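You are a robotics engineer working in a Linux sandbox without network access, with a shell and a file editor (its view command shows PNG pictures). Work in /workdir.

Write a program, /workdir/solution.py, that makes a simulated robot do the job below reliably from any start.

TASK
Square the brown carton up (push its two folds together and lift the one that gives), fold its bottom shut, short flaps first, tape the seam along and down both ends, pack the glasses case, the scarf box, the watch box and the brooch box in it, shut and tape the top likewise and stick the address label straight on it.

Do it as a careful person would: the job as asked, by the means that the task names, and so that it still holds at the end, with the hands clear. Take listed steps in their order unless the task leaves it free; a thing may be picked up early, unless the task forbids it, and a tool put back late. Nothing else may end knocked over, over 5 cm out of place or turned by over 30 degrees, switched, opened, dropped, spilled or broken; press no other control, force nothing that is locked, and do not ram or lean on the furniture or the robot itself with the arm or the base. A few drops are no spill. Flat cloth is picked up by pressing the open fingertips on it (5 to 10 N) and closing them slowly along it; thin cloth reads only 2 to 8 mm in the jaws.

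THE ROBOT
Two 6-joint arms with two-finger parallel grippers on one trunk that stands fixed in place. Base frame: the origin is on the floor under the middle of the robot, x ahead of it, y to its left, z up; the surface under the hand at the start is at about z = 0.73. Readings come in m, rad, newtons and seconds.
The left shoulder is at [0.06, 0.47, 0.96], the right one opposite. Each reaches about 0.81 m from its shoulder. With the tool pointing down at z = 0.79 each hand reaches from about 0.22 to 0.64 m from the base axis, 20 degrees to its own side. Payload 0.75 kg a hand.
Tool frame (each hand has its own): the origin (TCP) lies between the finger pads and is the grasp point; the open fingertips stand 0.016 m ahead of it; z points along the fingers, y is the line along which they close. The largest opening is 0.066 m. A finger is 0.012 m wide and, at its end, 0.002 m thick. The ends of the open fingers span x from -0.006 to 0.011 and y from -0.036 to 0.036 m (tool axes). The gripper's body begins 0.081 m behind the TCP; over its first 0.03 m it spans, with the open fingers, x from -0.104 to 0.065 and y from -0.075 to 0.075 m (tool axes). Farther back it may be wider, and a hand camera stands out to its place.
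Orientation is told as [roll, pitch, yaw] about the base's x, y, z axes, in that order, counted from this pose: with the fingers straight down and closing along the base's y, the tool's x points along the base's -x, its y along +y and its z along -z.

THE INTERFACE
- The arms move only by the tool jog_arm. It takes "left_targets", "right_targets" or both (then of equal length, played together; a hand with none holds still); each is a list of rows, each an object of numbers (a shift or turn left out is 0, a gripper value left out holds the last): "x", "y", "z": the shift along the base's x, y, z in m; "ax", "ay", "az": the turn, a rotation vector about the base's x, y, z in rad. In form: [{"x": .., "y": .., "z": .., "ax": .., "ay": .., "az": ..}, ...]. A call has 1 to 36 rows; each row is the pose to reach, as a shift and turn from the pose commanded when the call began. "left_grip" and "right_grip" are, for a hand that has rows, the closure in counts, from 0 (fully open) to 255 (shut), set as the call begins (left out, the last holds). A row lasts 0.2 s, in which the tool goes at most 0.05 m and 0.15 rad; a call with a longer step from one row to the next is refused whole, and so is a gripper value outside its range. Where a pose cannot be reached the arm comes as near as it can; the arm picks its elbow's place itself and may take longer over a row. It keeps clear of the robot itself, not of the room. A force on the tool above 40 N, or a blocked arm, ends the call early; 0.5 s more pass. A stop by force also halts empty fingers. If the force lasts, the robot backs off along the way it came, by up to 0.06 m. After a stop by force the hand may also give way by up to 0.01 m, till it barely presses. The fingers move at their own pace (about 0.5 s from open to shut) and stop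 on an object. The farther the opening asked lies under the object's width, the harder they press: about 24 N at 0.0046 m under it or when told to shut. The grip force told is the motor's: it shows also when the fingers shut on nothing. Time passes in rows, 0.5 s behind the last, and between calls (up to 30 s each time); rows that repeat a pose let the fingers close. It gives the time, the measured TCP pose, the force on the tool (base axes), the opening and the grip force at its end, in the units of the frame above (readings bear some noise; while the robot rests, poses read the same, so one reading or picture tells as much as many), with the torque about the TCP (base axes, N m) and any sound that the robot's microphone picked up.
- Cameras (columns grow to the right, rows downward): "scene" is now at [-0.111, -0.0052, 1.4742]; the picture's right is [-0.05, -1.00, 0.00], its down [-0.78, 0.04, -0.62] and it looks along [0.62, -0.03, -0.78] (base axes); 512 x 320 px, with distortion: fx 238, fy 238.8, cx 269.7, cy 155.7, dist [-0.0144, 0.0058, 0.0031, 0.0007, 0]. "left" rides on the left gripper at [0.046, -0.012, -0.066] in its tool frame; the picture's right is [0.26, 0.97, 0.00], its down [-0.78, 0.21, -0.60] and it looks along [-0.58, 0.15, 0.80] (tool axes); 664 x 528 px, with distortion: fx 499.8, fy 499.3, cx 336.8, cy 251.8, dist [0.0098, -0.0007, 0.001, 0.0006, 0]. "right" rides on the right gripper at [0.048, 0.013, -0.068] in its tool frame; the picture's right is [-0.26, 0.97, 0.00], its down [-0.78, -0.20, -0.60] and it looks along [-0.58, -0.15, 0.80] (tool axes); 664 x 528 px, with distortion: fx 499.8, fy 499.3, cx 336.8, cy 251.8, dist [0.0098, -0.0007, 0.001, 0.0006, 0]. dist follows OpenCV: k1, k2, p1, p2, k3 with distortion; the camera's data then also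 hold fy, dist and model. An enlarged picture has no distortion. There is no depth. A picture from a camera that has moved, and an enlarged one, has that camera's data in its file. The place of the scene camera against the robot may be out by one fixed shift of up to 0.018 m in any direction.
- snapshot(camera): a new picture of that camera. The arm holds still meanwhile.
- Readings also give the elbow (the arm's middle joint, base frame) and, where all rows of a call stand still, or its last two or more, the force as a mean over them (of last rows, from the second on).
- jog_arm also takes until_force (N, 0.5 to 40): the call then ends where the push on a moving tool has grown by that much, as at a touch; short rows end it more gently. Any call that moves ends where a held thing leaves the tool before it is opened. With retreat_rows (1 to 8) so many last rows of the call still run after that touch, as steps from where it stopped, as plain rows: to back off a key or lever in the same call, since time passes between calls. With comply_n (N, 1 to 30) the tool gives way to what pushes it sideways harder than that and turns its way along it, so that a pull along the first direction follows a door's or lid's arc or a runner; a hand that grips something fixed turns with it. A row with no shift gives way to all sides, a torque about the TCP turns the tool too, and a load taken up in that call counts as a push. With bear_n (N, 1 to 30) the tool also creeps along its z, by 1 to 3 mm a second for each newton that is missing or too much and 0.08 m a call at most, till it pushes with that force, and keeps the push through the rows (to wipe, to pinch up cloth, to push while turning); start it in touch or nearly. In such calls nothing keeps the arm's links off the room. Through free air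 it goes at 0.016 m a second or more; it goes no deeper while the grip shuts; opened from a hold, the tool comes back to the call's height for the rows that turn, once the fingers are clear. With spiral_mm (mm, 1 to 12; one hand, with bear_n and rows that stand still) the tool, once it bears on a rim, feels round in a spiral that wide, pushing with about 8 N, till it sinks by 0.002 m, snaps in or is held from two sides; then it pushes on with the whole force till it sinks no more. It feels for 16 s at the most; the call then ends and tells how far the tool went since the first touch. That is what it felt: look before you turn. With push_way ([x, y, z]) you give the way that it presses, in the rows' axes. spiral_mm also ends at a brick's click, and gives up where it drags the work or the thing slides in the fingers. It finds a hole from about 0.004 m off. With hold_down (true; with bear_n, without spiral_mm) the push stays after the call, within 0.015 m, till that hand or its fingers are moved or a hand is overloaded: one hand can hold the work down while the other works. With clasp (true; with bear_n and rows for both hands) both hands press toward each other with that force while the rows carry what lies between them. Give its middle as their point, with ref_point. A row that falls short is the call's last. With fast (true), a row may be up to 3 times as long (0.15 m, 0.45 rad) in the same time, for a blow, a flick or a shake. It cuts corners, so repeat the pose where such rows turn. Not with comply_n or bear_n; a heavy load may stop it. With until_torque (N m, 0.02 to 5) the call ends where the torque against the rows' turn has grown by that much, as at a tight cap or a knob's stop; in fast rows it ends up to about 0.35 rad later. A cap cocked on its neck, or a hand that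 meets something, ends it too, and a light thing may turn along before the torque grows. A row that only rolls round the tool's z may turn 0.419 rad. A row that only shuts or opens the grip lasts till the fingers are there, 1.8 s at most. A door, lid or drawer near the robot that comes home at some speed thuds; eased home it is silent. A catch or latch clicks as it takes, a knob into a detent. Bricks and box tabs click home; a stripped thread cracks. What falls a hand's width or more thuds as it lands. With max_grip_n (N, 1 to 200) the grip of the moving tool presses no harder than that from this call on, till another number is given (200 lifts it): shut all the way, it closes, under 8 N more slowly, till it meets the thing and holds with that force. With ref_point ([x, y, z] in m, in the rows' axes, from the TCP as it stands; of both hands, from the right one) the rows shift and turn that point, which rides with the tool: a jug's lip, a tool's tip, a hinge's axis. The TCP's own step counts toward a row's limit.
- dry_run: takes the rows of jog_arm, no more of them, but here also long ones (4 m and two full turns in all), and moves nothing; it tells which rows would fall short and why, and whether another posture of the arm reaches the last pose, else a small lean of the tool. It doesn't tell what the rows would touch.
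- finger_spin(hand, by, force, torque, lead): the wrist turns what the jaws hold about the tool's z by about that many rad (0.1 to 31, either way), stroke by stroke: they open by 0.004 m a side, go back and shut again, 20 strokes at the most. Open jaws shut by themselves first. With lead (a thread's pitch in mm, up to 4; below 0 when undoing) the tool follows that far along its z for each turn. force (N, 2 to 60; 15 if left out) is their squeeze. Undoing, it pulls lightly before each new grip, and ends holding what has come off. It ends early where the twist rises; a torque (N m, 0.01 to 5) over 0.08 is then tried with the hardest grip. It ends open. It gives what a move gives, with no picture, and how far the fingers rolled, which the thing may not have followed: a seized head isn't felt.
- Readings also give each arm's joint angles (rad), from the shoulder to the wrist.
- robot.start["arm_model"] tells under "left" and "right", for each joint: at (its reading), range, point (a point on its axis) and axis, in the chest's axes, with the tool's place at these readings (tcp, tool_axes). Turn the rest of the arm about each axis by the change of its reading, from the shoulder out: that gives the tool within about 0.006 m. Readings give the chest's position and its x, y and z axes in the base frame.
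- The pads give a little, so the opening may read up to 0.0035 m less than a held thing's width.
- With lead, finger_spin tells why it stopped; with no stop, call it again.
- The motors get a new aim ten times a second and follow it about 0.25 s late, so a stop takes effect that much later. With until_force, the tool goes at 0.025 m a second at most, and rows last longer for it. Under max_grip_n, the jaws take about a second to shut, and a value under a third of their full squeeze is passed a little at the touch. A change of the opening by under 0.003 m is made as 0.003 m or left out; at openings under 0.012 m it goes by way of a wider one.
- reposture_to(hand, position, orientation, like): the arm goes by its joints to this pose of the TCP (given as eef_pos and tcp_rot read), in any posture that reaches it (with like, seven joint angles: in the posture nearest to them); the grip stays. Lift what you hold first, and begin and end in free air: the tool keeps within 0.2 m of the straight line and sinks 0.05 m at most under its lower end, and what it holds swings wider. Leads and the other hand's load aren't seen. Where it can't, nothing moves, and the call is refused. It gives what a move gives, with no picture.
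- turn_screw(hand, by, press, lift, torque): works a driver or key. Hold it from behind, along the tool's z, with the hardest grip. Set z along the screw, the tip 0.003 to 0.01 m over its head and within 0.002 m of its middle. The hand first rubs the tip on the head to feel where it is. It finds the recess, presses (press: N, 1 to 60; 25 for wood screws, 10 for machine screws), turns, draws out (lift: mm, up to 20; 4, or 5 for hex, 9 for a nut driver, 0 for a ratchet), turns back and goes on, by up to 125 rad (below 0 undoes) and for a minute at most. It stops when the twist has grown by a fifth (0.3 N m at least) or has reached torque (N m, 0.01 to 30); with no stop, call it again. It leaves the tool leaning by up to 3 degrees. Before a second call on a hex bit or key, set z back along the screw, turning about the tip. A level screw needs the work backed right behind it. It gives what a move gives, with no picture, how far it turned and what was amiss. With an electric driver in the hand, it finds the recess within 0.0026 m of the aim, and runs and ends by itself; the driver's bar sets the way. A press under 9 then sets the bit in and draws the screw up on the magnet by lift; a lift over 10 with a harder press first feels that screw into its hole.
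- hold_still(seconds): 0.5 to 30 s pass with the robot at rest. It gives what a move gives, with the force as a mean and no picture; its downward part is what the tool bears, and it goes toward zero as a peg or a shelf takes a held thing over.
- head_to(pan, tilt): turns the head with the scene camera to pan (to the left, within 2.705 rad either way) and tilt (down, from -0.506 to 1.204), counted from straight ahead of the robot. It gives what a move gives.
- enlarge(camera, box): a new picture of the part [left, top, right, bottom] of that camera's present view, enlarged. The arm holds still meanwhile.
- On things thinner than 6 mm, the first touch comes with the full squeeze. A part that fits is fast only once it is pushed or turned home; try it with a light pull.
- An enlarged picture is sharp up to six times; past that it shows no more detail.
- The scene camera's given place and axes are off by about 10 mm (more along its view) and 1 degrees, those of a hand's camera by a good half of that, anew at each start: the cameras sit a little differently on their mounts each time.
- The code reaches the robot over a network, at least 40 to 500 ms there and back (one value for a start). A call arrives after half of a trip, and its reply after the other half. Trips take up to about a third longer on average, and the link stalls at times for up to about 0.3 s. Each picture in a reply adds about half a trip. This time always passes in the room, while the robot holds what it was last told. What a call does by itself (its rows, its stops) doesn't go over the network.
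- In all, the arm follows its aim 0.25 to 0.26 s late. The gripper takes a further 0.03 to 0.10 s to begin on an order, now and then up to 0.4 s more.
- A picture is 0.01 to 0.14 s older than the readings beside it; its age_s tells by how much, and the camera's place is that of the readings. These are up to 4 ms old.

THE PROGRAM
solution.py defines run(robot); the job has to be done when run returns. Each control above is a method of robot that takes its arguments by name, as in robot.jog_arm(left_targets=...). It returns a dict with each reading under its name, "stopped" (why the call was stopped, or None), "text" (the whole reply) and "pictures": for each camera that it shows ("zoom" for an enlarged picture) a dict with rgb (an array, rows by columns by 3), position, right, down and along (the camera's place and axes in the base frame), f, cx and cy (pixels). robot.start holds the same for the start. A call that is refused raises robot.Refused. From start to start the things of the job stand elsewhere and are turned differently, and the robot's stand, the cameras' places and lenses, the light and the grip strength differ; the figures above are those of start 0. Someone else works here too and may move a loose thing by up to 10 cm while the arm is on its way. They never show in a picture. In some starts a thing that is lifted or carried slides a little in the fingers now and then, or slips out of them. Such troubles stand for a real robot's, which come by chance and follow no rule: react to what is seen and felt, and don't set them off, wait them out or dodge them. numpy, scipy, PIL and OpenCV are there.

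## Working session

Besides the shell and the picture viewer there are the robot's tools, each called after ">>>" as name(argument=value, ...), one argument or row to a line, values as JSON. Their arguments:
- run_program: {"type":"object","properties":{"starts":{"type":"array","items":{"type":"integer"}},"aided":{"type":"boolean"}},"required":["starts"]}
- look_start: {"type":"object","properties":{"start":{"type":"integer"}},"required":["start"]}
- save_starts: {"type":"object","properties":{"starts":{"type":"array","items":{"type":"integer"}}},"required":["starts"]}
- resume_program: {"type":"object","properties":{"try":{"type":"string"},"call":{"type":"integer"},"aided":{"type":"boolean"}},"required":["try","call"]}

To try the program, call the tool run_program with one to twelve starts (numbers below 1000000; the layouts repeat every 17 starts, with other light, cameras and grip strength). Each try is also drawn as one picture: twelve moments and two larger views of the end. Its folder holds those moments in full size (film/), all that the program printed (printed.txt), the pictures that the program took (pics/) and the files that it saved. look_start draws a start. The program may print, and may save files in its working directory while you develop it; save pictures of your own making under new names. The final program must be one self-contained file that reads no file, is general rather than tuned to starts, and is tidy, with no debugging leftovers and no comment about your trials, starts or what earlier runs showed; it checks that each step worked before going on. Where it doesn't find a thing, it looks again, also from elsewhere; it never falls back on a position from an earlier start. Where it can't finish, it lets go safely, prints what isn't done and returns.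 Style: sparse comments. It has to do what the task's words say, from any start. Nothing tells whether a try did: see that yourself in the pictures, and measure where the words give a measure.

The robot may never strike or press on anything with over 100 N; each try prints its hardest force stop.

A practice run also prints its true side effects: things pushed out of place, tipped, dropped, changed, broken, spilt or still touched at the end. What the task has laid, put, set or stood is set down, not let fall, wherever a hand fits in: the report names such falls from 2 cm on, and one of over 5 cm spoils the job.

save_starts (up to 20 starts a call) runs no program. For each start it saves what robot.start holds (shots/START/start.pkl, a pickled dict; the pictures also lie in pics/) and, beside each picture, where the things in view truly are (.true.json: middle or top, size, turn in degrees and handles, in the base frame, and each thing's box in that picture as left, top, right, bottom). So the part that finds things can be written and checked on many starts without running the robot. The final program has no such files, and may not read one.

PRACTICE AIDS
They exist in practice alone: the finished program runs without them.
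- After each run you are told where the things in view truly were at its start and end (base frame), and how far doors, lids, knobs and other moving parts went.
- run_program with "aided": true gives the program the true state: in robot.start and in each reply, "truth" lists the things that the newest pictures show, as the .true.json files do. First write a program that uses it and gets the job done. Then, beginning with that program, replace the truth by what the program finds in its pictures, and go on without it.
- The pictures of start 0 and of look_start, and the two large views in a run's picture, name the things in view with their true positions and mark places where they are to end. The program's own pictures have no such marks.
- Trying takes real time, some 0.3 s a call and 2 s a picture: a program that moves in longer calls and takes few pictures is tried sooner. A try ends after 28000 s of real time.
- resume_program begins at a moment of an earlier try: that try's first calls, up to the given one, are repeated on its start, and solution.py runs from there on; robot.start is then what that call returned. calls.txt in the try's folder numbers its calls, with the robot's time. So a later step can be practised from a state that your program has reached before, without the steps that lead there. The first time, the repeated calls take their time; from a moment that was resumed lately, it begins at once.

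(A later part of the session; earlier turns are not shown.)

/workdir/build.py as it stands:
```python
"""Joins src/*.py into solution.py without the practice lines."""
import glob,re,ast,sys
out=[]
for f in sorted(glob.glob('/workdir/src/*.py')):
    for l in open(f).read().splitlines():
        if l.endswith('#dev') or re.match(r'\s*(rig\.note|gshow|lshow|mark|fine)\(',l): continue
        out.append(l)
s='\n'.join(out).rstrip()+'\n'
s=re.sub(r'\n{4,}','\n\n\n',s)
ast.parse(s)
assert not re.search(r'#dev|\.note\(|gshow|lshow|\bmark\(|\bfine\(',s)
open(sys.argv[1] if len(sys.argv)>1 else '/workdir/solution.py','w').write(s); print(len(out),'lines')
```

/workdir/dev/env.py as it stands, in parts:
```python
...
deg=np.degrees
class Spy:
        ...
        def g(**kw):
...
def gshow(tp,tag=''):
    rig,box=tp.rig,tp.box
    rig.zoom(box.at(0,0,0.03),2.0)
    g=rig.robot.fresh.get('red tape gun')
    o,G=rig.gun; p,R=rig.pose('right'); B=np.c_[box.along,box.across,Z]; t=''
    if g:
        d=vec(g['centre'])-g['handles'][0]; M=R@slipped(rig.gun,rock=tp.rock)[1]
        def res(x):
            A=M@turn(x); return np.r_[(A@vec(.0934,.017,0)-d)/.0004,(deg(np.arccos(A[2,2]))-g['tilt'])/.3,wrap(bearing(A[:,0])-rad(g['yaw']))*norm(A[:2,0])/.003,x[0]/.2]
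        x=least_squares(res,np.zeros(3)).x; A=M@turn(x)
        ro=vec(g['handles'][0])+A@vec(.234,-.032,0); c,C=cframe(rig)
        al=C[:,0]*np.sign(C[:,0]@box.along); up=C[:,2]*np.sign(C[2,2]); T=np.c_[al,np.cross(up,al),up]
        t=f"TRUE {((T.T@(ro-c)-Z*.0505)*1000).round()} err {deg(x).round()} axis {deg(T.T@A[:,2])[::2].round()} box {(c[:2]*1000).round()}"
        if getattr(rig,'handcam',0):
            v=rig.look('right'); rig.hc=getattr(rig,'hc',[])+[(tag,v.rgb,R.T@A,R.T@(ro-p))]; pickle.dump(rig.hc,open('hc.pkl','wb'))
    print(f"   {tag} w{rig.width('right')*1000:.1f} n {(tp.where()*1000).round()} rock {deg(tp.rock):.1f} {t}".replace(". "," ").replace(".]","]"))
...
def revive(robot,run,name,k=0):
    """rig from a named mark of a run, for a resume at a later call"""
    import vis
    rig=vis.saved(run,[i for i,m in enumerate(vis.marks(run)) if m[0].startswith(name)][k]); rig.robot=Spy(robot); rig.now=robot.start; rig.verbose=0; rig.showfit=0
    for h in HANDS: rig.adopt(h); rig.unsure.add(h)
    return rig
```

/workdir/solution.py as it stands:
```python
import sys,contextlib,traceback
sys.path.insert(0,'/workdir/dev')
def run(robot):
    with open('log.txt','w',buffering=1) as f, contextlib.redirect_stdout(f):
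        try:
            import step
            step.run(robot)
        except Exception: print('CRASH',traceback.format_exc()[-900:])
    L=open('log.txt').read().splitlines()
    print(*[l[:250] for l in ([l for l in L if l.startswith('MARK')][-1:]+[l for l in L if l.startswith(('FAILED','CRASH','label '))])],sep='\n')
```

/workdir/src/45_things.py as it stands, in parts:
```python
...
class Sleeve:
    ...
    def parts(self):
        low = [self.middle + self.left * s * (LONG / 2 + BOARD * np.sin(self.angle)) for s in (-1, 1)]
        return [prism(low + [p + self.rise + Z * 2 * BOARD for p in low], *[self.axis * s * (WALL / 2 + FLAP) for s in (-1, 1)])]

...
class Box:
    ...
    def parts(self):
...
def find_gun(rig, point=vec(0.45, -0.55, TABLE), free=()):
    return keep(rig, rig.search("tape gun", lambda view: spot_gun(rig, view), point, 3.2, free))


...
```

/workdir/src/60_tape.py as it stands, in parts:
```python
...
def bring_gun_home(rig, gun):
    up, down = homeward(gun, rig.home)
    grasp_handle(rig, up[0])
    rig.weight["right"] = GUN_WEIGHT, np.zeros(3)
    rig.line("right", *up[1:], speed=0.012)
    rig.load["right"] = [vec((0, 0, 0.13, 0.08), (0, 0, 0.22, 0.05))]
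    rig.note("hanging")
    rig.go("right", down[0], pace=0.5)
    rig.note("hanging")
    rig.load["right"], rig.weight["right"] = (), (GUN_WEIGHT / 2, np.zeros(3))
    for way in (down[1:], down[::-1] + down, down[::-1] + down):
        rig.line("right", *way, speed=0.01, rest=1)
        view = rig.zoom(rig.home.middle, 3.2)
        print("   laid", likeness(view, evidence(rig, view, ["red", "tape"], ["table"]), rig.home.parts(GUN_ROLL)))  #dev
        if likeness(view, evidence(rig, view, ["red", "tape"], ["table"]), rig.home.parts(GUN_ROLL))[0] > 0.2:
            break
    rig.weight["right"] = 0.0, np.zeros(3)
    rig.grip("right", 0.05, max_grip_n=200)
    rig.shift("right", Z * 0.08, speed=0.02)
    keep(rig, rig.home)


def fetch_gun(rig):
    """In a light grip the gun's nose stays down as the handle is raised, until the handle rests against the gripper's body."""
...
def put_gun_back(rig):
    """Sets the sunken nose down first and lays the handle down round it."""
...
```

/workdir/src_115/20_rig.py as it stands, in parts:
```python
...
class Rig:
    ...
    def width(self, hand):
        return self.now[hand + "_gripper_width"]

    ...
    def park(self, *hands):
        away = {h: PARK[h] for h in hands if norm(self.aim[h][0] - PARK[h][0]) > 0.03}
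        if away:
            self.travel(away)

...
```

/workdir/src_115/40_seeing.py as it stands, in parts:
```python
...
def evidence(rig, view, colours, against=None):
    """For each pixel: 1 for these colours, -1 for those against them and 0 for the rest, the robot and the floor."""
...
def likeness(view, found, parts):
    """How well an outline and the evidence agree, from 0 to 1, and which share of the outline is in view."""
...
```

```bash
cd /workdir && cat > dev/step.py <<'E'
from env import *
import env
def run(robot):
    rig=revive(robot,'119_start59','4:'); rig.home=rig.things['tape gun']
    fetch_gun(rig); print('fetched',rig.width('right')); put_gun_back(rig); rig.park('right'); g=find_gun(rig); print(g.middle,deg(g.yaw),rig.home.middle)
E
```

```text
(no output)
```

>>> resume_program(
  try="119_start59",
  call=171,
  aided=true,
)

```text
start 59: the program ran to its end; ended at 369 s after 37 calls; force stops 0; side effects: carton back bottom is still touched; carton front bottom is still touched; picture: runs/122_start59/film.png
truly, at the start (base frame, m): brown carton middle [0.487, -0.145, 0.732], turned -90.0 degrees; glasses case middle [0.451, 0.083, 0.748], turned 80.0 degrees; brown carton inside top [0.442, -0.145, 0.818], turned -90.0 degrees; scarf box middle [0.565, 0.132, 0.745], turned 87.0 degrees; watch box middle [0.367, 0.055, 0.75], turned -88.0 degrees; brooch box middle [0.34, 0.246, 0.744], turned -116.0 degrees; address label middle [0.65, 0.115, 0.805], turned -90.0 degrees; brown carton left bottom flap middle [0.397, -0.11, 0.739], turned to 0.0 degrees (shut 90.0, open 0.0); brown carton front bottom flap middle [0.393, -0.145, 0.732], turned to 0.0 degrees (shut 90.0, open 0.0); brown carton back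 bottom flap middle [0.393, -0.315, 0.742], turned to 0.0 degrees (shut 90.0, open 0.0); brown carton left wall middle [0.487, -0.11, 0.739], turned to 2.0 degrees (shut 90.0, open 0.0); brown carton back wall middle [0.487, -0.315, 0.742], turned to 178.0 degrees (shut 90.0, open 0.0); brown carton left top flap middle [0.577, -0.11, 0.739], turned to 0.0 degrees (shut 90.0, open 0.0); brown carton front top flap middle [0.581, -0.145, 0.732], turned to 0.0 degrees (shut 90.0, open 0.0); phone bridge middle [0.567, 0.295, 0.747], turned -90.0 degrees; brown carton back top flap middle [0.581, -0.315, 0.742], turned to 0.0 degrees (shut 90.0, open 0.0)
truly, at the end (base frame, m): brown carton middle [0.39, -0.258, 0.866], turned -22.0 degrees; glasses case middle [0.451, 0.083, 0.748], turned 80.0 degrees; brown carton inside top [0.423, -0.178, 0.911], turned -22.0 degrees; scarf box middle [0.565, 0.132, 0.745], turned 87.0 degrees; watch box middle [0.367, 0.055, 0.75], turned -88.0 degrees; brooch box middle [0.34, 0.246, 0.744], turned -116.0 degrees; address label middle [0.65, 0.115, 0.805], turned -90.0 degrees; brown carton left bottom flap middle [0.352, -0.15, 0.913], turned to 89.8 degrees (shut 90.0, open 0.0); brown carton back bottom flap middle [0.445, -0.139, 0.925], turned to 80.0 degrees (shut 90.0, open 0.0); brown carton front bottom flap middle [0.406, -0.218, 0.923], turned to 81.9 degrees (shut 90.0, open 0.0); brown carton left wall middle [0.313, -0.133, 0.866], turned to 87.7 degrees (shut 90.0, open 0.0); brown carton right bottom flap middle [0.499, -0.207, 0.913], turned to 89.8 degrees (shut 90.0, open 0.0); brown carton left top flap middle [0.313, -0.133, 0.777], turned to 0.0 degrees (shut 90.0, open 0.0); brown carton front top flap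 middle [0.39, -0.256, 0.773], turned to 2.2 degrees (shut 90.0, open 0.0); red tape gun middle [0.504, -0.566, 0.759], turned 11.0 degrees; orange t-shirt middle [0.59, -0.809, 0.76], its own corners (two of the hem, then the upper outer ends) [[0.603, -0.843, 0.737], [0.607, -0.816, 0.731], [0.675, -0.751, 0.731], [0.489, -0.837, 0.731]], the middle of its top edge [0.572, -0.765, 0.732], 21% lying open
truly, parts that move: brown carton left bottom flap turns from 90 (shut) to 0 (open) degrees: 0 at the start, 0 to 147.8 on the way, 89.8 at the end; brown carton front bottom flap turns from 90 (shut) to 0 (open) degrees: 0 at the start, -1.4 to 90.3 on the way, 81.9 at the end; brown carton back bottom flap turns from 90 (shut) to 0 (open) degrees: 0 at the start, -1.6 to 90.3 on the way, 80 at the end; brown carton left wall turns from 90 (shut) to 0 (open) degrees: 2 at the start, 2 to 135 on the way, 87.7 at the end; brown carton back wall turns from 90 (shut) to 0 (open) degrees: 178 at the start, 45 to 178 on the way, 92.3 at the end; brown carton left top flap turns from 90 (shut) to 0 (open) degrees: 0 at the start, 0 to 0 on the way, 0 at the end; brown carton front top flap turns from 90 (shut) to 0 (open) degrees: 0 at the start, -0.2 to 3.3 on the way, 2.2 at the end; brown carton back top flap turns from 90 (shut) to 0 (open) degrees: 0 at the start, -1.9 to 2.5 on the way, -0.1 at the end
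```

```bash
cd /workdir && cut -c1-150 runs/122_start59/log.txt; printf 'import job\ndef run(robot):\n    job.run(robot)\n' > dev/step.py
```

```text
hanging: c=[ 0.426 -0.179  0.866] long=[-0.92  0.39 -0.  ] up=[ 0. -0. -1.] wall 88 B 90 90 84 82 T 0 ? ? -0
hanging: c=[ 0.426 -0.179  0.866] long=[-0.92  0.39 -0.  ] up=[ 0. -0. -1.] wall 88 B 90 90 84 82 T 0 ? ? -0
   laid (np.float32(0.8795394), np.float64(0.9005083740599551))
fetched 0.019
[ 0.481 -0.576  0.759] 11.660444239593375 [ 0.477 -0.576  0.759]
```

```bash
cd /workdir && python - <<'E'
p='src/60_tape.py'; s=open(p).read()
s=s.replace('''        print("   laid", likeness(view, evidence(rig, view, ["red", "tape"], ["table"]), rig.home.parts(GUN_ROLL)))  #dev\n''','')
open(p,'w').write(s)
E
cat dev/step.py; python build.py && python -c "import solution" && wc -l solution.py && grep -n "open(\|pickle\|imwrite\|#dev\|print(" solution.py; rm -rf src_123; cp -r src src_123; cp solution.py dev/solution_123.py
```

```text
import job
def run(robot):
    job.run(robot)
2419 lines
2419 solution.py
1377:            print("Squaring again:", trouble)
1769:            print("Taking the tape gun again:", trouble)
2203:            print("Carrying on:", trouble)
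2260:            print("Packing on:", trouble)
2408:            print("Trouble:", trouble)
2417:            print("Not done:", "; ".join(name for name, _ in STEPS[n:]))
2419:    print("The carton is packed, taped and labelled.")
```

>>> run_program(
  starts=[60,61,62,63,64,65,66,67,68,69,70,71],
)

```text
start 60: the program ran to its end; ended at 1150 s after 643 calls; force stops 0; side effects: none; picture: runs/123_start60/film.png
truly, at the start (base frame, m): brown carton middle [0.421, -0.106, 0.732], turned -63.0 degrees; glasses case middle [0.422, 0.194, 0.748], turned -94.0 degrees; brown carton inside top [0.381, -0.126, 0.818], turned -63.0 degrees; scarf box middle [0.526, 0.178, 0.745], turned 94.0 degrees; watch box middle [0.317, 0.079, 0.75], turned 25.0 degrees; brooch box middle [0.319, 0.221, 0.744], turned -66.0 degrees; address label middle [0.616, 0.109, 0.805], turned -83.0 degrees; brown carton front bottom flap middle [0.338, -0.148, 0.732], turned to 0.0 degrees (shut 90.0, open 0.0); brown carton left bottom flap middle [0.325, -0.115, 0.739], turned to 0.0 degrees (shut 90.0, open 0.0); brown carton left wall middle [0.405, -0.074, 0.739], turned to 2.0 degrees (shut 90.0, open 0.0); brown carton back bottom flap middle [0.414, -0.3, 0.742], turned to 0.0 degrees (shut 90.0, open 0.0); brown carton back wall middle [0.498, -0.257, 0.742], turned to 178.0 degrees (shut 90.0, open 0.0); brown carton left top flap middle [0.486, -0.034, 0.739], turned to 0.0 degrees (shut 90.0, open 0.0); brown carton front top flap middle [0.505, -0.063, 0.732], turned to 0.0 degrees (shut 90.0, open 0.0); phone bridge middle [0.517, 0.345, 0.747], turned -90.0 degrees; brown carton back top flap middle [0.582, -0.215, 0.742], turned to 0.0 degrees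 (shut 90.0, open 0.0)
truly, at the end (base frame, m): brown carton middle [0.393, -0.241, 0.782], turned 154.0 degrees; brown carton inside top [0.431, -0.164, 0.738], turned 154.0 degrees; scarf box middle [0.375, -0.179, 0.752], turned -26.0 degrees; address label middle [0.446, -0.126, 0.835], turned -113.0 degrees; battery pack middle [0.342, 0.54, 0.753], turned -86.0 degrees; side rail middle [0.517, 0.512, 0.747], turned -90.0 degrees; light bar middle [0.517, 0.461, 0.752], turned 0.0 degrees; side rail middle [0.517, 0.562, 0.747], turned -90.0 degrees; light bar middle [0.517, 0.409, 0.752], turned 0.0 degrees; bar rest middle [0.517, 0.45, 0.736], turned -90.0 degrees; purple turntable middle [0.332, 0.705, 0.739], turned -90.0 degrees; orange t-shirt middle [0.54, -0.759, 0.76], its own corners (two of the hem, then the upper outer ends) [[0.553, -0.793, 0.737], [0.557, -0.766, 0.731], [0.625, -0.701, 0.731], [0.439, -0.787, 0.731]], the middle of its top edge [0.522, -0.715, 0.732], 21% lying open; phone bridge middle [0.517, 0.345, 0.747], turned -90.0 degrees; red tape gun middle [0.518, -0.473, 0.759], turned 19.0 degrees
truly, parts that move: brown carton front bottom flap turns from 90 (shut) to 0 (open) degrees: 0 at the start, -2 to 90.3 on the way, 90 at the end; brown carton left bottom flap turns from 90 (shut) to 0 (open) degrees: 0 at the start, 0 to 147.3 on the way, 89.7 at the end; brown carton left wall turns from 90 (shut) to 0 (open) degrees: 2 at the start, 2 to 135 on the way, 90.1 at the end; brown carton back bottom flap turns from 90 (shut) to 0 (open) degrees: 0 at the start, -2.9 to 90.3 on the way, 90 at the end; brown carton back wall turns from 90 (shut) to 0 (open) degrees: 178 at the start, 45 to 178 on the way, 89.9 at the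 end; brown carton left top flap turns from 90 (shut) to 0 (open) degrees: 0 at the start, 0 to 126.2 on the way, 90 at the end; brown carton front top flap turns from 90 (shut) to 0 (open) degrees: 0 at the start, -82.8 to 90.3 on the way, 90.1 at the end; brown carton back top flap turns from 90 (shut) to 0 (open) degrees: 0 at the start, -80.9 to 90.3 on the way, 90.2 at the end
The carton is packed, taped and labelled.

start 61: the program ran to its end; ended at 1289 s after 694 calls; force stops 0; side effects: none; picture: runs/123_start61/film.png
truly, at the start (base frame, m): brown carton middle [0.474, -0.123, 0.732], turned -88.0 degrees; glasses case middle [0.405, 0.118, 0.748], turned -89.0 degrees; brown carton inside top [0.43, -0.125, 0.818], turned -88.0 degrees; scarf box middle [0.506, 0.125, 0.745], turned -87.0 degrees; watch box middle [0.312, 0.147, 0.75], turned -97.0 degrees; brooch box middle [0.47, 0.269, 0.744], turned 126.0 degrees; address label middle [0.632, 0.178, 0.805], turned -73.0 degrees; brown carton left bottom flap middle [0.383, -0.091, 0.739], turned to 0.0 degrees (shut 90.0, open 0.0); brown carton front bottom flap middle [0.381, -0.126, 0.732], turned to 0.0 degrees (shut 90.0, open 0.0); brown carton left wall middle [0.473, -0.088, 0.739], turned to 2.0 degrees (shut 90.0, open 0.0); brown carton back bottom flap middle [0.386, -0.296, 0.742], turned to 0.0 degrees (shut 90.0, open 0.0); brown carton back wall middle [0.48, -0.293, 0.742], turned to 178.0 degrees (shut 90.0, open 0.0); brown carton left top flap middle [0.563, -0.085, 0.739], turned to 0.0 degrees (shut 90.0, open 0.0); brown carton front top flap middle [0.568, -0.12, 0.732], turned to 0.0 degrees (shut 90.0, open 0.0); brown carton back top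 flap middle [0.574, -0.29, 0.742], turned to 0.0 degrees (shut 90.0, open 0.0); phone bridge middle [0.517, 0.345, 0.747], turned -90.0 degrees
truly, at the end (base frame, m): brown carton middle [0.392, -0.233, 0.782], turned 155.0 degrees; glasses case middle [0.41, -0.109, 0.755], turned 154.0 degrees; address label middle [0.446, -0.115, 0.835], turned -114.0 degrees; battery pack middle [0.342, 0.54, 0.753], turned -86.0 degrees; side rail middle [0.517, 0.512, 0.747], turned -90.0 degrees; light bar middle [0.517, 0.461, 0.752], turned 0.0 degrees; side rail middle [0.517, 0.562, 0.747], turned -90.0 degrees; purple turntable middle [0.332, 0.705, 0.739], turned -90.0 degrees; light bar middle [0.517, 0.409, 0.752], turned 0.0 degrees; bar rest middle [0.517, 0.45, 0.736], turned -90.0 degrees; red tape gun middle [0.489, -0.504, 0.759], turned 14.0 degrees; orange t-shirt middle [0.54, -0.759, 0.76], its own corners (two of the hem, then the upper outer ends) [[0.553, -0.793, 0.737], [0.557, -0.766, 0.731], [0.625, -0.701, 0.731], [0.439, -0.787, 0.731]], the middle of its top edge [0.522, -0.715, 0.732], 21% lying open; phone bridge middle [0.517, 0.345, 0.747], turned -90.0 degrees
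truly, parts that move: brown carton left bottom flap turns from 90 (shut) to 0 (open) degrees: 0 at the start, 0 to 147.7 on the way, 89.7 at the end; brown carton front bottom flap turns from 90 (shut) to 0 (open) degrees: 0 at the start, -1.8 to 90.3 on the way, 90 at the end; brown carton left wall turns from 90 (shut) to 0 (open) degrees: 2 at the start, 2 to 135 on the way, 88.6 at the end; brown carton back bottom flap turns from 90 (shut) to 0 (open) degrees: 0 at the start, -1.5 to 90.3 on the way, 90 at the end; brown carton back wall turns from 90 (shut) to 0 (open) degrees: 178 at the start, 45 to 178 on the way, 91.4 at the end; brown carton left top flap turns from 90 (shut) to 0 (open) degrees: 0 at the start, 0 to 126.2 on the way, 90 at the end; brown carton front top flap turns from 90 (shut) to 0 (open) degrees: 0 at the start, -83.7 to 90.3 on the way, 90.1 at the end; brown carton back top flap turns from 90 (shut) to 0 (open) degrees: 0 at the start, -83.5 to 90.3 on the way, 90.2 at the end
The carton is packed, taped and labelled.

start 62: the program ran to its end; ended at 1149 s after 604 calls; force stops 0; side effects: none; picture: runs/123_start62/film.png
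truly, at the start (base frame, m): brown carton middle [0.487, -0.145, 0.732], turned -90.0 degrees; glasses case middle [0.448, 0.16, 0.748], turned 99.0 degrees; brown carton inside top [0.442, -0.145, 0.818], turned -90.0 degrees; scarf box middle [0.549, 0.12, 0.745], turned -71.0 degrees; watch box middle [0.34, 0.099, 0.75], turned -162.0 degrees; brooch box middle [0.35, 0.181, 0.744], turned 118.0 degrees; address label middle [0.65, 0.115, 0.805], turned -90.0 degrees; brown carton left bottom flap middle [0.397, -0.11, 0.739], turned to 0.0 degrees (shut 90.0, open 0.0); brown carton front bottom flap middle [0.393, -0.145, 0.732], turned to 0.0 degrees (shut 90.0, open 0.0); brown carton back bottom flap middle [0.393, -0.315, 0.742], turned to 0.0 degrees (shut 90.0, open 0.0); brown carton left wall middle [0.487, -0.11, 0.739], turned to 2.0 degrees (shut 90.0, open 0.0); brown carton back wall middle [0.487, -0.315, 0.742], turned to 178.0 degrees (shut 90.0, open 0.0); phone bridge middle [0.567, 0.295, 0.747], turned -90.0 degrees; brown carton left top flap middle [0.577, -0.11, 0.739], turned to 0.0 degrees (shut 90.0, open 0.0); light bar middle [0.567, 0.359, 0.752], turned 0.0 degrees; brown carton front top flap middle [0.581, -0.145, 0.732], turned to 0.0 degrees (shut 90.0, open 0.0)
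truly, at the end (base frame, m): brown carton middle [0.417, -0.23, 0.782], turned 164.0 degrees; scarf box middle [0.394, -0.174, 0.752], turned 166.0 degrees; address label middle [0.462, -0.104, 0.835], turned -105.0 degrees; battery pack middle [0.392, 0.49, 0.753], turned -86.0 degrees; purple turntable middle [0.382, 0.655, 0.739], turned -90.0 degrees; red tape gun middle [0.514, -0.561, 0.759], turned 9.0 degrees; side rail middle [0.567, 0.512, 0.747], turned -90.0 degrees; side rail middle [0.567, 0.462, 0.747], turned -90.0 degrees; light bar middle [0.567, 0.411, 0.752], turned 0.0 degrees; bar rest middle [0.567, 0.4, 0.736], turned -90.0 degrees; light bar middle [0.567, 0.359, 0.752], turned 0.0 degrees; orange t-shirt middle [0.59, -0.809, 0.76], its own corners (two of the hem, then the upper outer ends) [[0.603, -0.843, 0.737], [0.607, -0.816, 0.731], [0.675, -0.751, 0.731], [0.489, -0.837, 0.731]], the middle of its top edge [0.572, -0.765, 0.732], 21% lying open; phone bridge middle [0.567, 0.295, 0.747], turned -90.0 degrees
truly, parts that move: brown carton left bottom flap turns from 90 (shut) to 0 (open) degrees: 0 at the start, 0 to 147.9 on the way, 89.7 at the end; brown carton front bottom flap turns from 90 (shut) to 0 (open) degrees: 0 at the start, -2.2 to 90.4 on the way, 90 at the end; brown carton back bottom flap turns from 90 (shut) to 0 (open) degrees: 0 at the start, -3.1 to 90.4 on the way, 90 at the end; brown carton left wall turns from 90 (shut) to 0 (open) degrees: 2 at the start, 2 to 135 on the way, 89.9 at the end; brown carton back wall turns from 90 (shut) to 0 (open) degrees: 178 at the start, 45 to 178 on the way, 90.1 at the end; brown carton left top flap turns from 90 (shut) to 0 (open) degrees: 0 at the start, -1.4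 to 126.1 on the way, 90 at the end; brown carton front top flap turns from 90 (shut) to 0 (open) degrees: 0 at the start, -84.1 to 90.3 on the way, 90 at the end; brown carton right bottom flap turns from 90 (shut) to 0 (open) degrees: -0 at the start, -0 to 148.4 on the way, 89.9 at the end
The carton is packed, taped and labelled.

start 63: the program ran to its end; ended at 1273 s after 697 calls; force stops 0; side effects: none; picture: runs/123_start63/film.png
truly, at the start (base frame, m): brown carton middle [0.526, -0.181, 0.732], turned -92.0 degrees; glasses case middle [0.4, 0.048, 0.748], turned -96.0 degrees; brown carton inside top [0.481, -0.18, 0.818], turned -92.0 degrees; scarf box middle [0.484, 0.027, 0.745], turned -84.0 degrees; watch box middle [0.38, 0.186, 0.75], turned -165.0 degrees; brooch box middle [0.299, 0.089, 0.744], turned -105.0 degrees; address label middle [0.593, 0.072, 0.805], turned -73.0 degrees; brown carton back bottom flap middle [0.426, -0.348, 0.742], turned to 0.0 degrees (shut 90.0, open 0.0); brown carton front bottom flap middle [0.432, -0.178, 0.732], turned to 0.0 degrees (shut 90.0, open 0.0); brown carton left bottom flap middle [0.437, -0.143, 0.739], turned to 0.0 degrees (shut 90.0, open 0.0); brown carton back wall middle [0.519, -0.351, 0.742], turned to 178.0 degrees (shut 90.0, open 0.0); brown carton left wall middle [0.527, -0.146, 0.739], turned to 2.0 degrees (shut 90.0, open 0.0); phone bridge middle [0.517, 0.245, 0.747], turned -90.0 degrees; light bar middle [0.517, 0.309, 0.752], turned 0.0 degrees; label feeder middle [0.618, 0.08, 0.767], turned -73.0 degrees; brown carton back top flap middle [0.613, -0.354, 0.742], turned to 0.0 degrees (shut 90.0, open 0.0)
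truly, at the end (base frame, m): brown carton middle [0.385, -0.234, 0.782], turned 157.0 degrees; scarf box middle [0.366, -0.175, 0.752], turned -23.0 degrees; address label middle [0.443, -0.118, 0.835], turned -114.0 degrees; battery pack middle [0.342, 0.44, 0.753], turned -86.0 degrees; purple turntable middle [0.332, 0.605, 0.739], turned -90.0 degrees; red tape gun middle [0.48, -0.605, 0.759], turned 7.0 degrees; side rail middle [0.517, 0.462, 0.747], turned -90.0 degrees; side rail middle [0.517, 0.412, 0.747], turned -90.0 degrees; light bar middle [0.517, 0.361, 0.752], turned 0.0 degrees; bar rest middle [0.517, 0.35, 0.736], turned -90.0 degrees; light bar middle [0.517, 0.309, 0.752], turned 0.0 degrees; orange t-shirt middle [0.54, -0.859, 0.76], its own corners (two of the hem, then the upper outer ends) [[0.553, -0.893, 0.737], [0.557, -0.866, 0.731], [0.625, -0.801, 0.731], [0.439, -0.887, 0.731]], the middle of its top edge [0.522, -0.815, 0.732], 21% lying open; phone bridge middle [0.517, 0.245, 0.747], turned -90.0 degrees
truly, parts that move: brown carton back bottom flap turns from 90 (shut) to 0 (open) degrees: 0 at the start, -1.5 to 90.3 on the way, 90 at the end; brown carton front bottom flap turns from 90 (shut) to 0 (open) degrees: 0 at the start, -1.4 to 90.3 on the way, 90 at the end; brown carton left bottom flap turns from 90 (shut) to 0 (open) degrees: 0 at the start, 0 to 148 on the way, 89.7 at the end; brown carton back wall turns from 90 (shut) to 0 (open) degrees: 178 at the start, 45 to 178 on the way, 88.6 at the end; brown carton left wall turns from 90 (shut) to 0 (open) degrees: 2 at the start, 2 to 135 on the way, 91.4 at the end; brown carton back top flap turns from 90 (shut) to 0 (open) degrees: 0 at the start, -83.1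 to 90.3 on the way, 90.3 at the end; brown carton right bottom flap turns from 90 (shut) to 0 (open) degrees: -0 at the start, -0 to 148.4 on the way, 89.7 at the end; brown carton left top flap turns from 90 (shut) to 0 (open) degrees: 0 at the start, 0 to 126.2 on the way, 90 at the end
Trouble: the thing does not stay where it is seen
The carton is packed, taped and labelled.

start 64: the program ran to its end; ended at 1499 s after 781 calls; force stops 0; side effects: none; picture: runs/123_start64/film.png
truly, at the start (base frame, m): brown carton middle [0.479, -0.192, 0.732], turned -76.0 degrees; glasses case middle [0.482, 0.044, 0.748], turned -85.0 degrees; brown carton inside top [0.436, -0.203, 0.818], turned -76.0 degrees; scarf box middle [0.558, 0.075, 0.745], turned -90.0 degrees; watch box middle [0.37, 0.037, 0.75], turned 113.0 degrees; brooch box middle [0.414, 0.269, 0.744], turned 5.0 degrees; address label middle [0.659, 0.137, 0.805], turned -87.0 degrees; brown carton front bottom flap middle [0.388, -0.215, 0.732], turned to 0.0 degrees (shut 90.0, open 0.0); brown carton left bottom flap middle [0.383, -0.18, 0.739], turned to 0.0 degrees (shut 90.0, open 0.0); brown carton back bottom flap middle [0.43, -0.379, 0.742], turned to 0.0 degrees (shut 90.0, open 0.0); brown carton left wall middle [0.47, -0.158, 0.739], turned to 2.0 degrees (shut 90.0, open 0.0); brown carton back wall middle [0.521, -0.356, 0.742], turned to 178.0 degrees (shut 90.0, open 0.0); brown carton left top flap middle [0.557, -0.135, 0.739], turned to 0.0 degrees (shut 90.0, open 0.0); brown carton front top flap middle [0.57, -0.169, 0.732], turned to 0.0 degrees (shut 90.0, open 0.0); brown carton back top flap middle [0.612, -0.333, 0.742], turned to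 0.0 degrees (shut 90.0, open 0.0); red tape gun middle [0.492, -0.566, 0.759], turned 9.0 degrees
truly, at the end (base frame, m): brown carton middle [0.381, -0.224, 0.782], turned 154.0 degrees; brown carton inside top [0.418, -0.146, 0.738], turned 154.0 degrees; scarf box middle [0.37, -0.165, 0.752], turned -25.0 degrees; address label middle [0.45, -0.109, 0.835], turned -114.0 degrees; battery pack middle [0.392, 0.49, 0.753], turned -86.0 degrees; purple turntable middle [0.382, 0.655, 0.739], turned -90.0 degrees; red tape gun middle [0.509, -0.578, 0.759], turned 9.0 degrees; side rail middle [0.567, 0.512, 0.747], turned -90.0 degrees; side rail middle [0.567, 0.462, 0.747], turned -90.0 degrees; light bar middle [0.567, 0.411, 0.752], turned 0.0 degrees; bar rest middle [0.567, 0.4, 0.736], turned -90.0 degrees; light bar middle [0.567, 0.359, 0.752], turned 0.0 degrees; phone bridge middle [0.567, 0.295, 0.747], turned -90.0 degrees; orange t-shirt middle [0.59, -0.809, 0.76], its own corners (two of the hem, then the upper outer ends) [[0.604, -0.843, 0.737], [0.607, -0.816, 0.731], [0.675, -0.751, 0.731], [0.489, -0.837, 0.731]], the middle of its top edge [0.572, -0.765, 0.732], 21% lying open
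truly, parts that move: brown carton front bottom flap turns from 90 (shut) to 0 (open) degrees: 0 at the start, -0.8 to 90.3 on the way, 90 at the end; brown carton left bottom flap turns from 90 (shut) to 0 (open) degrees: 0 at the start, 0 to 147.9 on the way, 89.7 at the end; brown carton back bottom flap turns from 90 (shut) to 0 (open) degrees: 0 at the start, -0.6 to 90.3 on the way, 90 at the end; brown carton left wall turns from 90 (shut) to 0 (open) degrees: 2 at the start, 2 to 135 on the way, 92.1 at the end; brown carton back wall turns from 90 (shut) to 0 (open) degrees: 178 at the start, 45 to 178 on the way, 87.9 at the end; brown carton left top flap turns from 90 (shut) to 0 (open) degrees: 0 at the start, -1.4 to 126.2 on the way, 90 at the end; brown carton front top flap turns from 90 (shut) to 0 (open) degrees: 0 at the start, -84.5 to 90.3 on the way, 89.9 at the end; brown carton back top flap turns from 90 (shut) to 0 (open) degrees: 0 at the start, -84.6 to 90.3 on the way, 90.3 at the end
Squaring again: stopped in row 4 (right hand): the arm was blocked (hand on something outside); the commanded pose is now the measured one
Trouble: stopped in row 5 (right hand): the held thing left the tool; the commanded pose is now the measured one
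The carton is packed, taped and labelled.

start 65: the program ran to its end; ended at 1247 s after 636 calls; force stops 0; side effects: none; picture: runs/123_start65/film.png
truly, at the start (base frame, m): brown carton middle [0.446, -0.089, 0.732], turned -91.0 degrees; glasses case middle [0.403, 0.155, 0.748], turned -89.0 degrees; brown carton inside top [0.402, -0.088, 0.818], turned -91.0 degrees; scarf box middle [0.5, 0.124, 0.745], turned -100.0 degrees; watch box middle [0.316, 0.108, 0.75], turned 19.0 degrees; brooch box middle [0.373, 0.298, 0.744], turned 133.0 degrees; address label middle [0.637, 0.143, 0.805], turned -112.0 degrees; brown carton left bottom flap middle [0.357, -0.052, 0.739], turned to 0.0 degrees (shut 90.0, open 0.0); brown carton front bottom flap middle [0.352, -0.087, 0.732], turned to 0.0 degrees (shut 90.0, open 0.0); brown carton left wall middle [0.447, -0.054, 0.739], turned to 2.0 degrees (shut 90.0, open 0.0); brown carton back bottom flap middle [0.349, -0.257, 0.742], turned to 0.0 degrees (shut 90.0, open 0.0); phone bridge middle [0.517, 0.345, 0.747], turned -90.0 degrees; brown carton back wall middle [0.443, -0.259, 0.742], turned to 178.0 degrees (shut 90.0, open 0.0); brown carton left top flap middle [0.537, -0.055, 0.739], turned to 0.0 degrees (shut 90.0, open 0.0); brown carton front top flap middle [0.54, -0.091, 0.732], turned to 0.0 degrees (shut 90.0, open 0.0); label feeder middle [0.661, 0.133, 0.767], turned -112.0 degrees
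truly, at the end (base frame, m): brown carton middle [0.394, -0.224, 0.782], turned 155.0 degrees; brooch box middle [0.521, -0.147, 0.751], turned -25.0 degrees; address label middle [0.445, -0.107, 0.835], turned -115.0 degrees; battery pack middle [0.342, 0.54, 0.753], turned -86.0 degrees; side rail middle [0.517, 0.512, 0.747], turned -90.0 degrees; light bar middle [0.517, 0.461, 0.752], turned 0.0 degrees; side rail middle [0.517, 0.562, 0.747], turned -90.0 degrees; purple turntable middle [0.332, 0.705, 0.739], turned -90.0 degrees; light bar middle [0.517, 0.409, 0.752], turned 0.0 degrees; bar rest middle [0.517, 0.45, 0.736], turned -90.0 degrees; orange t-shirt middle [0.54, -0.759, 0.76], its own corners (two of the hem, then the upper outer ends) [[0.553, -0.793, 0.737], [0.557, -0.766, 0.731], [0.625, -0.701, 0.731], [0.439, -0.787, 0.731]], the middle of its top edge [0.522, -0.715, 0.732], 21% lying open; phone bridge middle [0.517, 0.345, 0.747], turned -90.0 degrees; red tape gun middle [0.535, -0.453, 0.759], turned 20.0 degrees
truly, parts that move: brown carton left bottom flap turns from 90 (shut) to 0 (open) degrees: 0 at the start, 0 to 147.9 on the way, 89.7 at the end; brown carton front bottom flap turns from 90 (shut) to 0 (open) degrees: 0 at the start, -1.5 to 90.3 on the way, 90 at the end; brown carton left wall turns from 90 (shut) to 0 (open) degrees: 2 at the start, 2 to 135 on the way, 88.6 at the end; brown carton back bottom flap turns from 90 (shut) to 0 (open) degrees: 0 at the start, -1.9 to 90.3 on the way, 90 at the end; brown carton back wall turns from 90 (shut) to 0 (open) degrees: 178 at the start, 45 to 178 on the way, 91.4 at the end; brown carton left top flap turns from 90 (shut) to 0 (open) degrees: 0 at the start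, 0 to 125.5 on the way, 90 at the end; brown carton front top flap turns from 90 (shut) to 0 (open) degrees: 0 at the start, -81.9 to 90.3 on the way, 90 at the end; brown carton right bottom flap turns from 90 (shut) to 0 (open) degrees: -0 at the start, -0 to 145.5 on the way, 89.9 at the end
The carton is packed, taped and labelled.

start 66: the program ran to its end; ended at 1330 s after 695 calls; force stops 0; side effects: none; picture: runs/123_start66/film.png
truly, at the start (base frame, m): brown carton middle [0.487, -0.145, 0.732], turned -90.0 degrees; glasses case middle [0.453, 0.105, 0.748], turned -89.0 degrees; brown carton inside top [0.442, -0.145, 0.818], turned -90.0 degrees; scarf box middle [0.55, 0.125, 0.745], turned 77.0 degrees; watch box middle [0.379, 0.24, 0.75], turned 13.0 degrees; brooch box middle [0.364, 0.044, 0.744], turned -54.0 degrees; address label middle [0.65, 0.115, 0.805], turned -90.0 degrees; brown carton left bottom flap middle [0.397, -0.11, 0.739], turned to 0.0 degrees (shut 90.0, open 0.0); brown carton front bottom flap middle [0.393, -0.145, 0.732], turned to 0.0 degrees (shut 90.0, open 0.0); brown carton left wall middle [0.487, -0.11, 0.739], turned to 2.0 degrees (shut 90.0, open 0.0); brown carton back bottom flap middle [0.393, -0.315, 0.742], turned to 0.0 degrees (shut 90.0, open 0.0); brown carton back wall middle [0.487, -0.315, 0.742], turned to 178.0 degrees (shut 90.0, open 0.0); brown carton left top flap middle [0.577, -0.11, 0.739], turned to 0.0 degrees (shut 90.0, open 0.0); brown carton front top flap middle [0.581, -0.145, 0.732], turned to 0.0 degrees (shut 90.0, open 0.0); phone bridge middle [0.567, 0.295, 0.747], turned -90.0 degrees; brown carton back top flap middle [0.581, -0.315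, 0.742], turned to 0.0 degrees (shut 90.0, open 0.0)
truly, at the end (base frame, m): brown carton middle [0.39, -0.235, 0.782], turned 156.0 degrees; brown carton inside top [0.425, -0.156, 0.738], turned 156.0 degrees; scarf box middle [0.373, -0.174, 0.752], turned 156.0 degrees; address label middle [0.449, -0.12, 0.835], turned -113.0 degrees; battery pack middle [0.392, 0.49, 0.753], turned -86.0 degrees; purple turntable middle [0.382, 0.655, 0.739], turned -90.0 degrees; red tape gun middle [0.507, -0.573, 0.759], turned 8.0 degrees; side rail middle [0.567, 0.512, 0.747], turned -90.0 degrees; side rail middle [0.567, 0.462, 0.747], turned -90.0 degrees; light bar middle [0.567, 0.411, 0.752], turned 0.0 degrees; bar rest middle [0.567, 0.4, 0.736], turned -90.0 degrees; light bar middle [0.567, 0.359, 0.752], turned 0.0 degrees; orange t-shirt middle [0.59, -0.809, 0.76], its own corners (two of the hem, then the upper outer ends) [[0.604, -0.843, 0.737], [0.607, -0.816, 0.731], [0.675, -0.751, 0.731], [0.489, -0.837, 0.731]], the middle of its top edge [0.572, -0.765, 0.732], 21% lying open; phone bridge middle [0.567, 0.295, 0.747], turned -90.0 degrees
truly, parts that move: brown carton left bottom flap turns from 90 (shut) to 0 (open) degrees: 0 at the start, 0 to 148.5 on the way, 89.7 at the end; brown carton front bottom flap turns from 90 (shut) to 0 (open) degrees: 0 at the start, -1.9 to 90.5 on the way, 90 at the end; brown carton left wall turns from 90 (shut) to 0 (open) degrees: 2 at the start, 2 to 135 on the way, 90 at the end; brown carton back bottom flap turns from 90 (shut) to 0 (open) degrees: 0 at the start, -2.9 to 90.5 on the way, 90 at the end; brown carton back wall turns from 90 (shut) to 0 (open) degrees: 178 at the start, 45 to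 178 on the way, 90 at the end; brown carton left top flap turns from 90 (shut) to 0 (open) degrees: 0 at the start, -1.5 to 126 on the way, 90 at the end; brown carton front top flap turns from 90 (shut) to 0 (open) degrees: 0 at the start, -82.9 to 90.3 on the way, 89.9 at the end; brown carton back top flap turns from 90 (shut) to 0 (open) degrees: 0 at the start, -85.1 to 90.3 on the way, 90.3 at the end
The carton is packed, taped and labelled.

start 67: the program ran to its end; ended at 1155 s after 637 calls; force stops 0; side effects: none; picture: runs/123_start67/film.png
truly, at the start (base frame, m): brown carton middle [0.487, -0.145, 0.732], turned -90.0 degrees; glasses case middle [0.426, 0.251, 0.748], turned -81.0 degrees; brown carton inside top [0.442, -0.145, 0.818], turned -90.0 degrees; scarf box middle [0.557, 0.106, 0.745], turned 91.0 degrees; watch box middle [0.367, 0.055, 0.75], turned -88.0 degrees; brooch box middle [0.339, 0.245, 0.744], turned 41.0 degrees; address label middle [0.65, 0.115, 0.805], turned -90.0 degrees; purple turntable middle [0.382, 0.655, 0.739], turned -90.0 degrees; slotted post middle [0.467, 0.89, 0.817], turned -90.0 degrees; brown carton left bottom flap middle [0.397, -0.11, 0.739], turned to 0.0 degrees (shut 90.0, open 0.0); brown carton front bottom flap middle [0.393, -0.145, 0.732], turned to 0.0 degrees (shut 90.0, open 0.0); slotted post middle [0.527, 0.89, 0.817], turned -90.0 degrees; battery pack middle [0.392, 0.49, 0.753], turned -86.0 degrees; brown carton left wall middle [0.487, -0.11, 0.739], turned to 2.0 degrees (shut 90.0, open 0.0); slotted post middle [0.587, 0.89, 0.817], turned -90.0 degrees; brown carton back bottom flap middle [0.393, -0.315, 0.742], turned to 0.0 degrees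 (shut 90.0, open 0.0)
truly, at the end (base frame, m): brown carton middle [0.392, -0.227, 0.782], turned 157.0 degrees; brown carton inside top [0.427, -0.147, 0.738], turned 157.0 degrees; scarf box middle [0.381, -0.168, 0.752], turned -23.0 degrees; address label middle [0.45, -0.114, 0.835], turned -113.0 degrees; battery pack middle [0.392, 0.49, 0.753], turned -86.0 degrees; purple turntable middle [0.382, 0.655, 0.739], turned -90.0 degrees; red tape gun middle [0.512, -0.569, 0.759], turned 8.0 degrees; side rail middle [0.567, 0.512, 0.747], turned -90.0 degrees; side rail middle [0.567, 0.462, 0.747], turned -90.0 degrees; light bar middle [0.567, 0.411, 0.752], turned 0.0 degrees; bar rest middle [0.567, 0.4, 0.736], turned -90.0 degrees; light bar middle [0.567, 0.359, 0.752], turned 0.0 degrees; orange t-shirt middle [0.59, -0.809, 0.76], its own corners (two of the hem, then the upper outer ends) [[0.603, -0.843, 0.737], [0.607, -0.816, 0.731], [0.675, -0.751, 0.731], [0.489, -0.837, 0.731]], the middle of its top edge [0.572, -0.765, 0.732], 21% lying open; phone bridge middle [0.567, 0.295, 0.747], turned -90.0 degrees
truly, parts that move: brown carton left bottom flap turns from 90 (shut) to 0 (open) degrees: 0 at the start, 0 to 148 on the way, 89.7 at the end; brown carton front bottom flap turns from 90 (shut) to 0 (open) degrees: 0 at the start, -2.2 to 90.3 on the way, 90 at the end; brown carton left wall turns from 90 (shut) to 0 (open) degrees: 2 at the start, 2 to 135 on the way, 92.1 at the end; brown carton back bottom flap turns from 90 (shut) to 0 (open) degrees: 0 at the start, -1.5 to 90.3 on the way, 90 at the end; brown carton right bottom flap turns from 90 (shut) to 0 (open) degrees: -0 at the start, -0 to 148.5 on the way, 89.7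 at the end; brown carton left top flap turns from 90 (shut) to 0 (open) degrees: 0 at the start, -1.3 to 124.8 on the way, 90 at the end; brown carton front top flap turns from 90 (shut) to 0 (open) degrees: 0 at the start, -83.1 to 90.3 on the way, 90.1 at the end; brown carton back wall turns from 90 (shut) to 0 (open) degrees: 178 at the start, 45 to 178 on the way, 87.9 at the end
The carton is packed, taped and labelled.

start 68: the program ran to its end; ended at 2166 s after 1139 calls; force stops 5, the hardest at 59 N; side effects: none; picture: runs/123_start68/film.png
truly, at the start (base frame, m): brown carton middle [0.343, -0.168, 0.732], turned -78.0 degrees; glasses case middle [0.329, 0.08, 0.748], turned -64.0 degrees; brown carton inside top [0.299, -0.177, 0.818], turned -78.0 degrees; scarf box middle [0.525, -0.018, 0.745], turned -105.0 degrees; watch box middle [0.261, 0.271, 0.75], turned 138.0 degrees; brooch box middle [0.442, 0.182, 0.744], turned 65.0 degrees; address label middle [0.556, 0.182, 0.805], turned -104.0 degrees; brown carton left wall middle [0.336, -0.134, 0.739], turned to 2.0 degrees (shut 90.0, open 0.0); brown carton left top flap middle [0.424, -0.115, 0.739], turned to 0.0 degrees (shut 90.0, open 0.0); brown carton front top flap middle [0.435, -0.149, 0.732], turned to 0.0 degrees (shut 90.0, open 0.0); brown carton back wall middle [0.378, -0.334, 0.742], turned to 178.0 degrees (shut 90.0, open 0.0); brown carton left bottom flap middle [0.248, -0.152, 0.739], turned to 0.0 degrees (shut 90.0, open 0.0); brown carton front bottom flap middle [0.251, -0.187, 0.732], turned to 0.0 degrees (shut 90.0, open 0.0); brown carton back top flap middle [0.47, -0.315, 0.742], turned to 0.0 degrees (shut 90.0, open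 0.0); brown carton back bottom flap middle [0.286, -0.354, 0.742], turned to 0.0 degrees (shut 90.0, open 0.0); phone bridge middle [0.467, 0.295, 0.747], turned -90.0 degrees
truly, at the end (base frame, m): brown carton middle [0.388, -0.398, 0.782], turned -177.0 degrees; glasses case middle [0.354, -0.28, 0.755], turned -176.0 degrees; brown carton inside top [0.383, -0.311, 0.738], turned -177.0 degrees; scarf box middle [0.544, -0.007, 0.745], turned -94.0 degrees; watch box middle [0.466, -0.35, 0.757], turned -172.0 degrees; brooch box middle [0.461, -0.27, 0.751], turned 92.0 degrees; address label middle [0.556, 0.182, 0.805], turned -104.0 degrees; battery pack middle [0.292, 0.49, 0.753], turned -86.0 degrees; brown carton front top flap middle [0.39, -0.429, 0.862], turned to -47.6 degrees (shut 90.0, open 0.0); side rail middle [0.467, 0.512, 0.747], turned -90.0 degrees; side rail middle [0.467, 0.462, 0.747], turned -90.0 degrees; purple turntable middle [0.282, 0.655, 0.739], turned -90.0 degrees; light bar middle [0.467, 0.411, 0.752], turned 0.0 degrees; bar rest middle [0.467, 0.4, 0.736], turned -90.0 degrees; light bar middle [0.467, 0.359, 0.752], turned 0.0 degrees; brown carton right top flap middle [0.264, -0.318, 0.872], turned to -0.6 degrees (shut 90.0, open 0.0)
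truly, parts that move: brown carton left wall turns from 90 (shut) to 0 (open) degrees: 2 at the start, 2 to 135 on the way, 91.7 at the end; brown carton left top flap turns from 90 (shut) to 0 (open) degrees: 0 at the start, 0 to 0 on the way, 0 at the end; brown carton front top flap turns from 90 (shut) to 0 (open) degrees: 0 at the start, -82.3 to 7.9 on the way, -47.6 at the end; brown carton back wall turns from 90 (shut) to 0 (open) degrees: 178 at the start, 45 to 178 on the way, 88.3 at the end; brown carton left bottom flap turns from 90 (shut) to 0 (open) degrees: 0 at the start, 0 to 145.5 on the way, 89.9 at the end; brown carton front bottom flap turns from 90 (shut) to 0 (open) degrees: 0 at the start, -1.5 to 90.3 on the way, 90 at the end; brown carton back top flap turns from 90 (shut) to 0 (open) degrees: 0 at the start, -81.1 to 2.9 on the way, -46.8 at the end; brown carton back bottom flap turns from 90 (shut) to 0 (open) degrees: 0 at the start, -1.5 to 90.3 on the way, 90.2 at the end
 scarf box
Packing on: there is no way to take the scarf box
Packing on: there is no way to take the scarf box
Packing on: there is no way to take the scarf box
Packing on: there is no way to take the scarf box
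Packing on: there is no way to take the scarf box
Trouble: the items cannot all be taken
Packing on: there is no way to take the scarf box
Packing on: there is no way to take the scarf box
Packing on: there is no way to take the scarf box
Packing on: there is no way to take the scarf box
Packing on: there is no way to take the scarf box
Packing on: there is no way to take the scarf box
Packing on: there is no way to take the scarf box
Packing on: there is no way to take the scarf box
Packing on: there is no way to take the scarf box
Packing on: there is no way to take the scarf box
Packing on: there is no way to take the scarf box
Packing on: there is no way to take the scarf box
Packing on: there is no way to take the scarf box
Packing on: there is no way to take the scarf box
Packing on: there is no way to take the scarf box
Packing on: there is no way to take the scarf box
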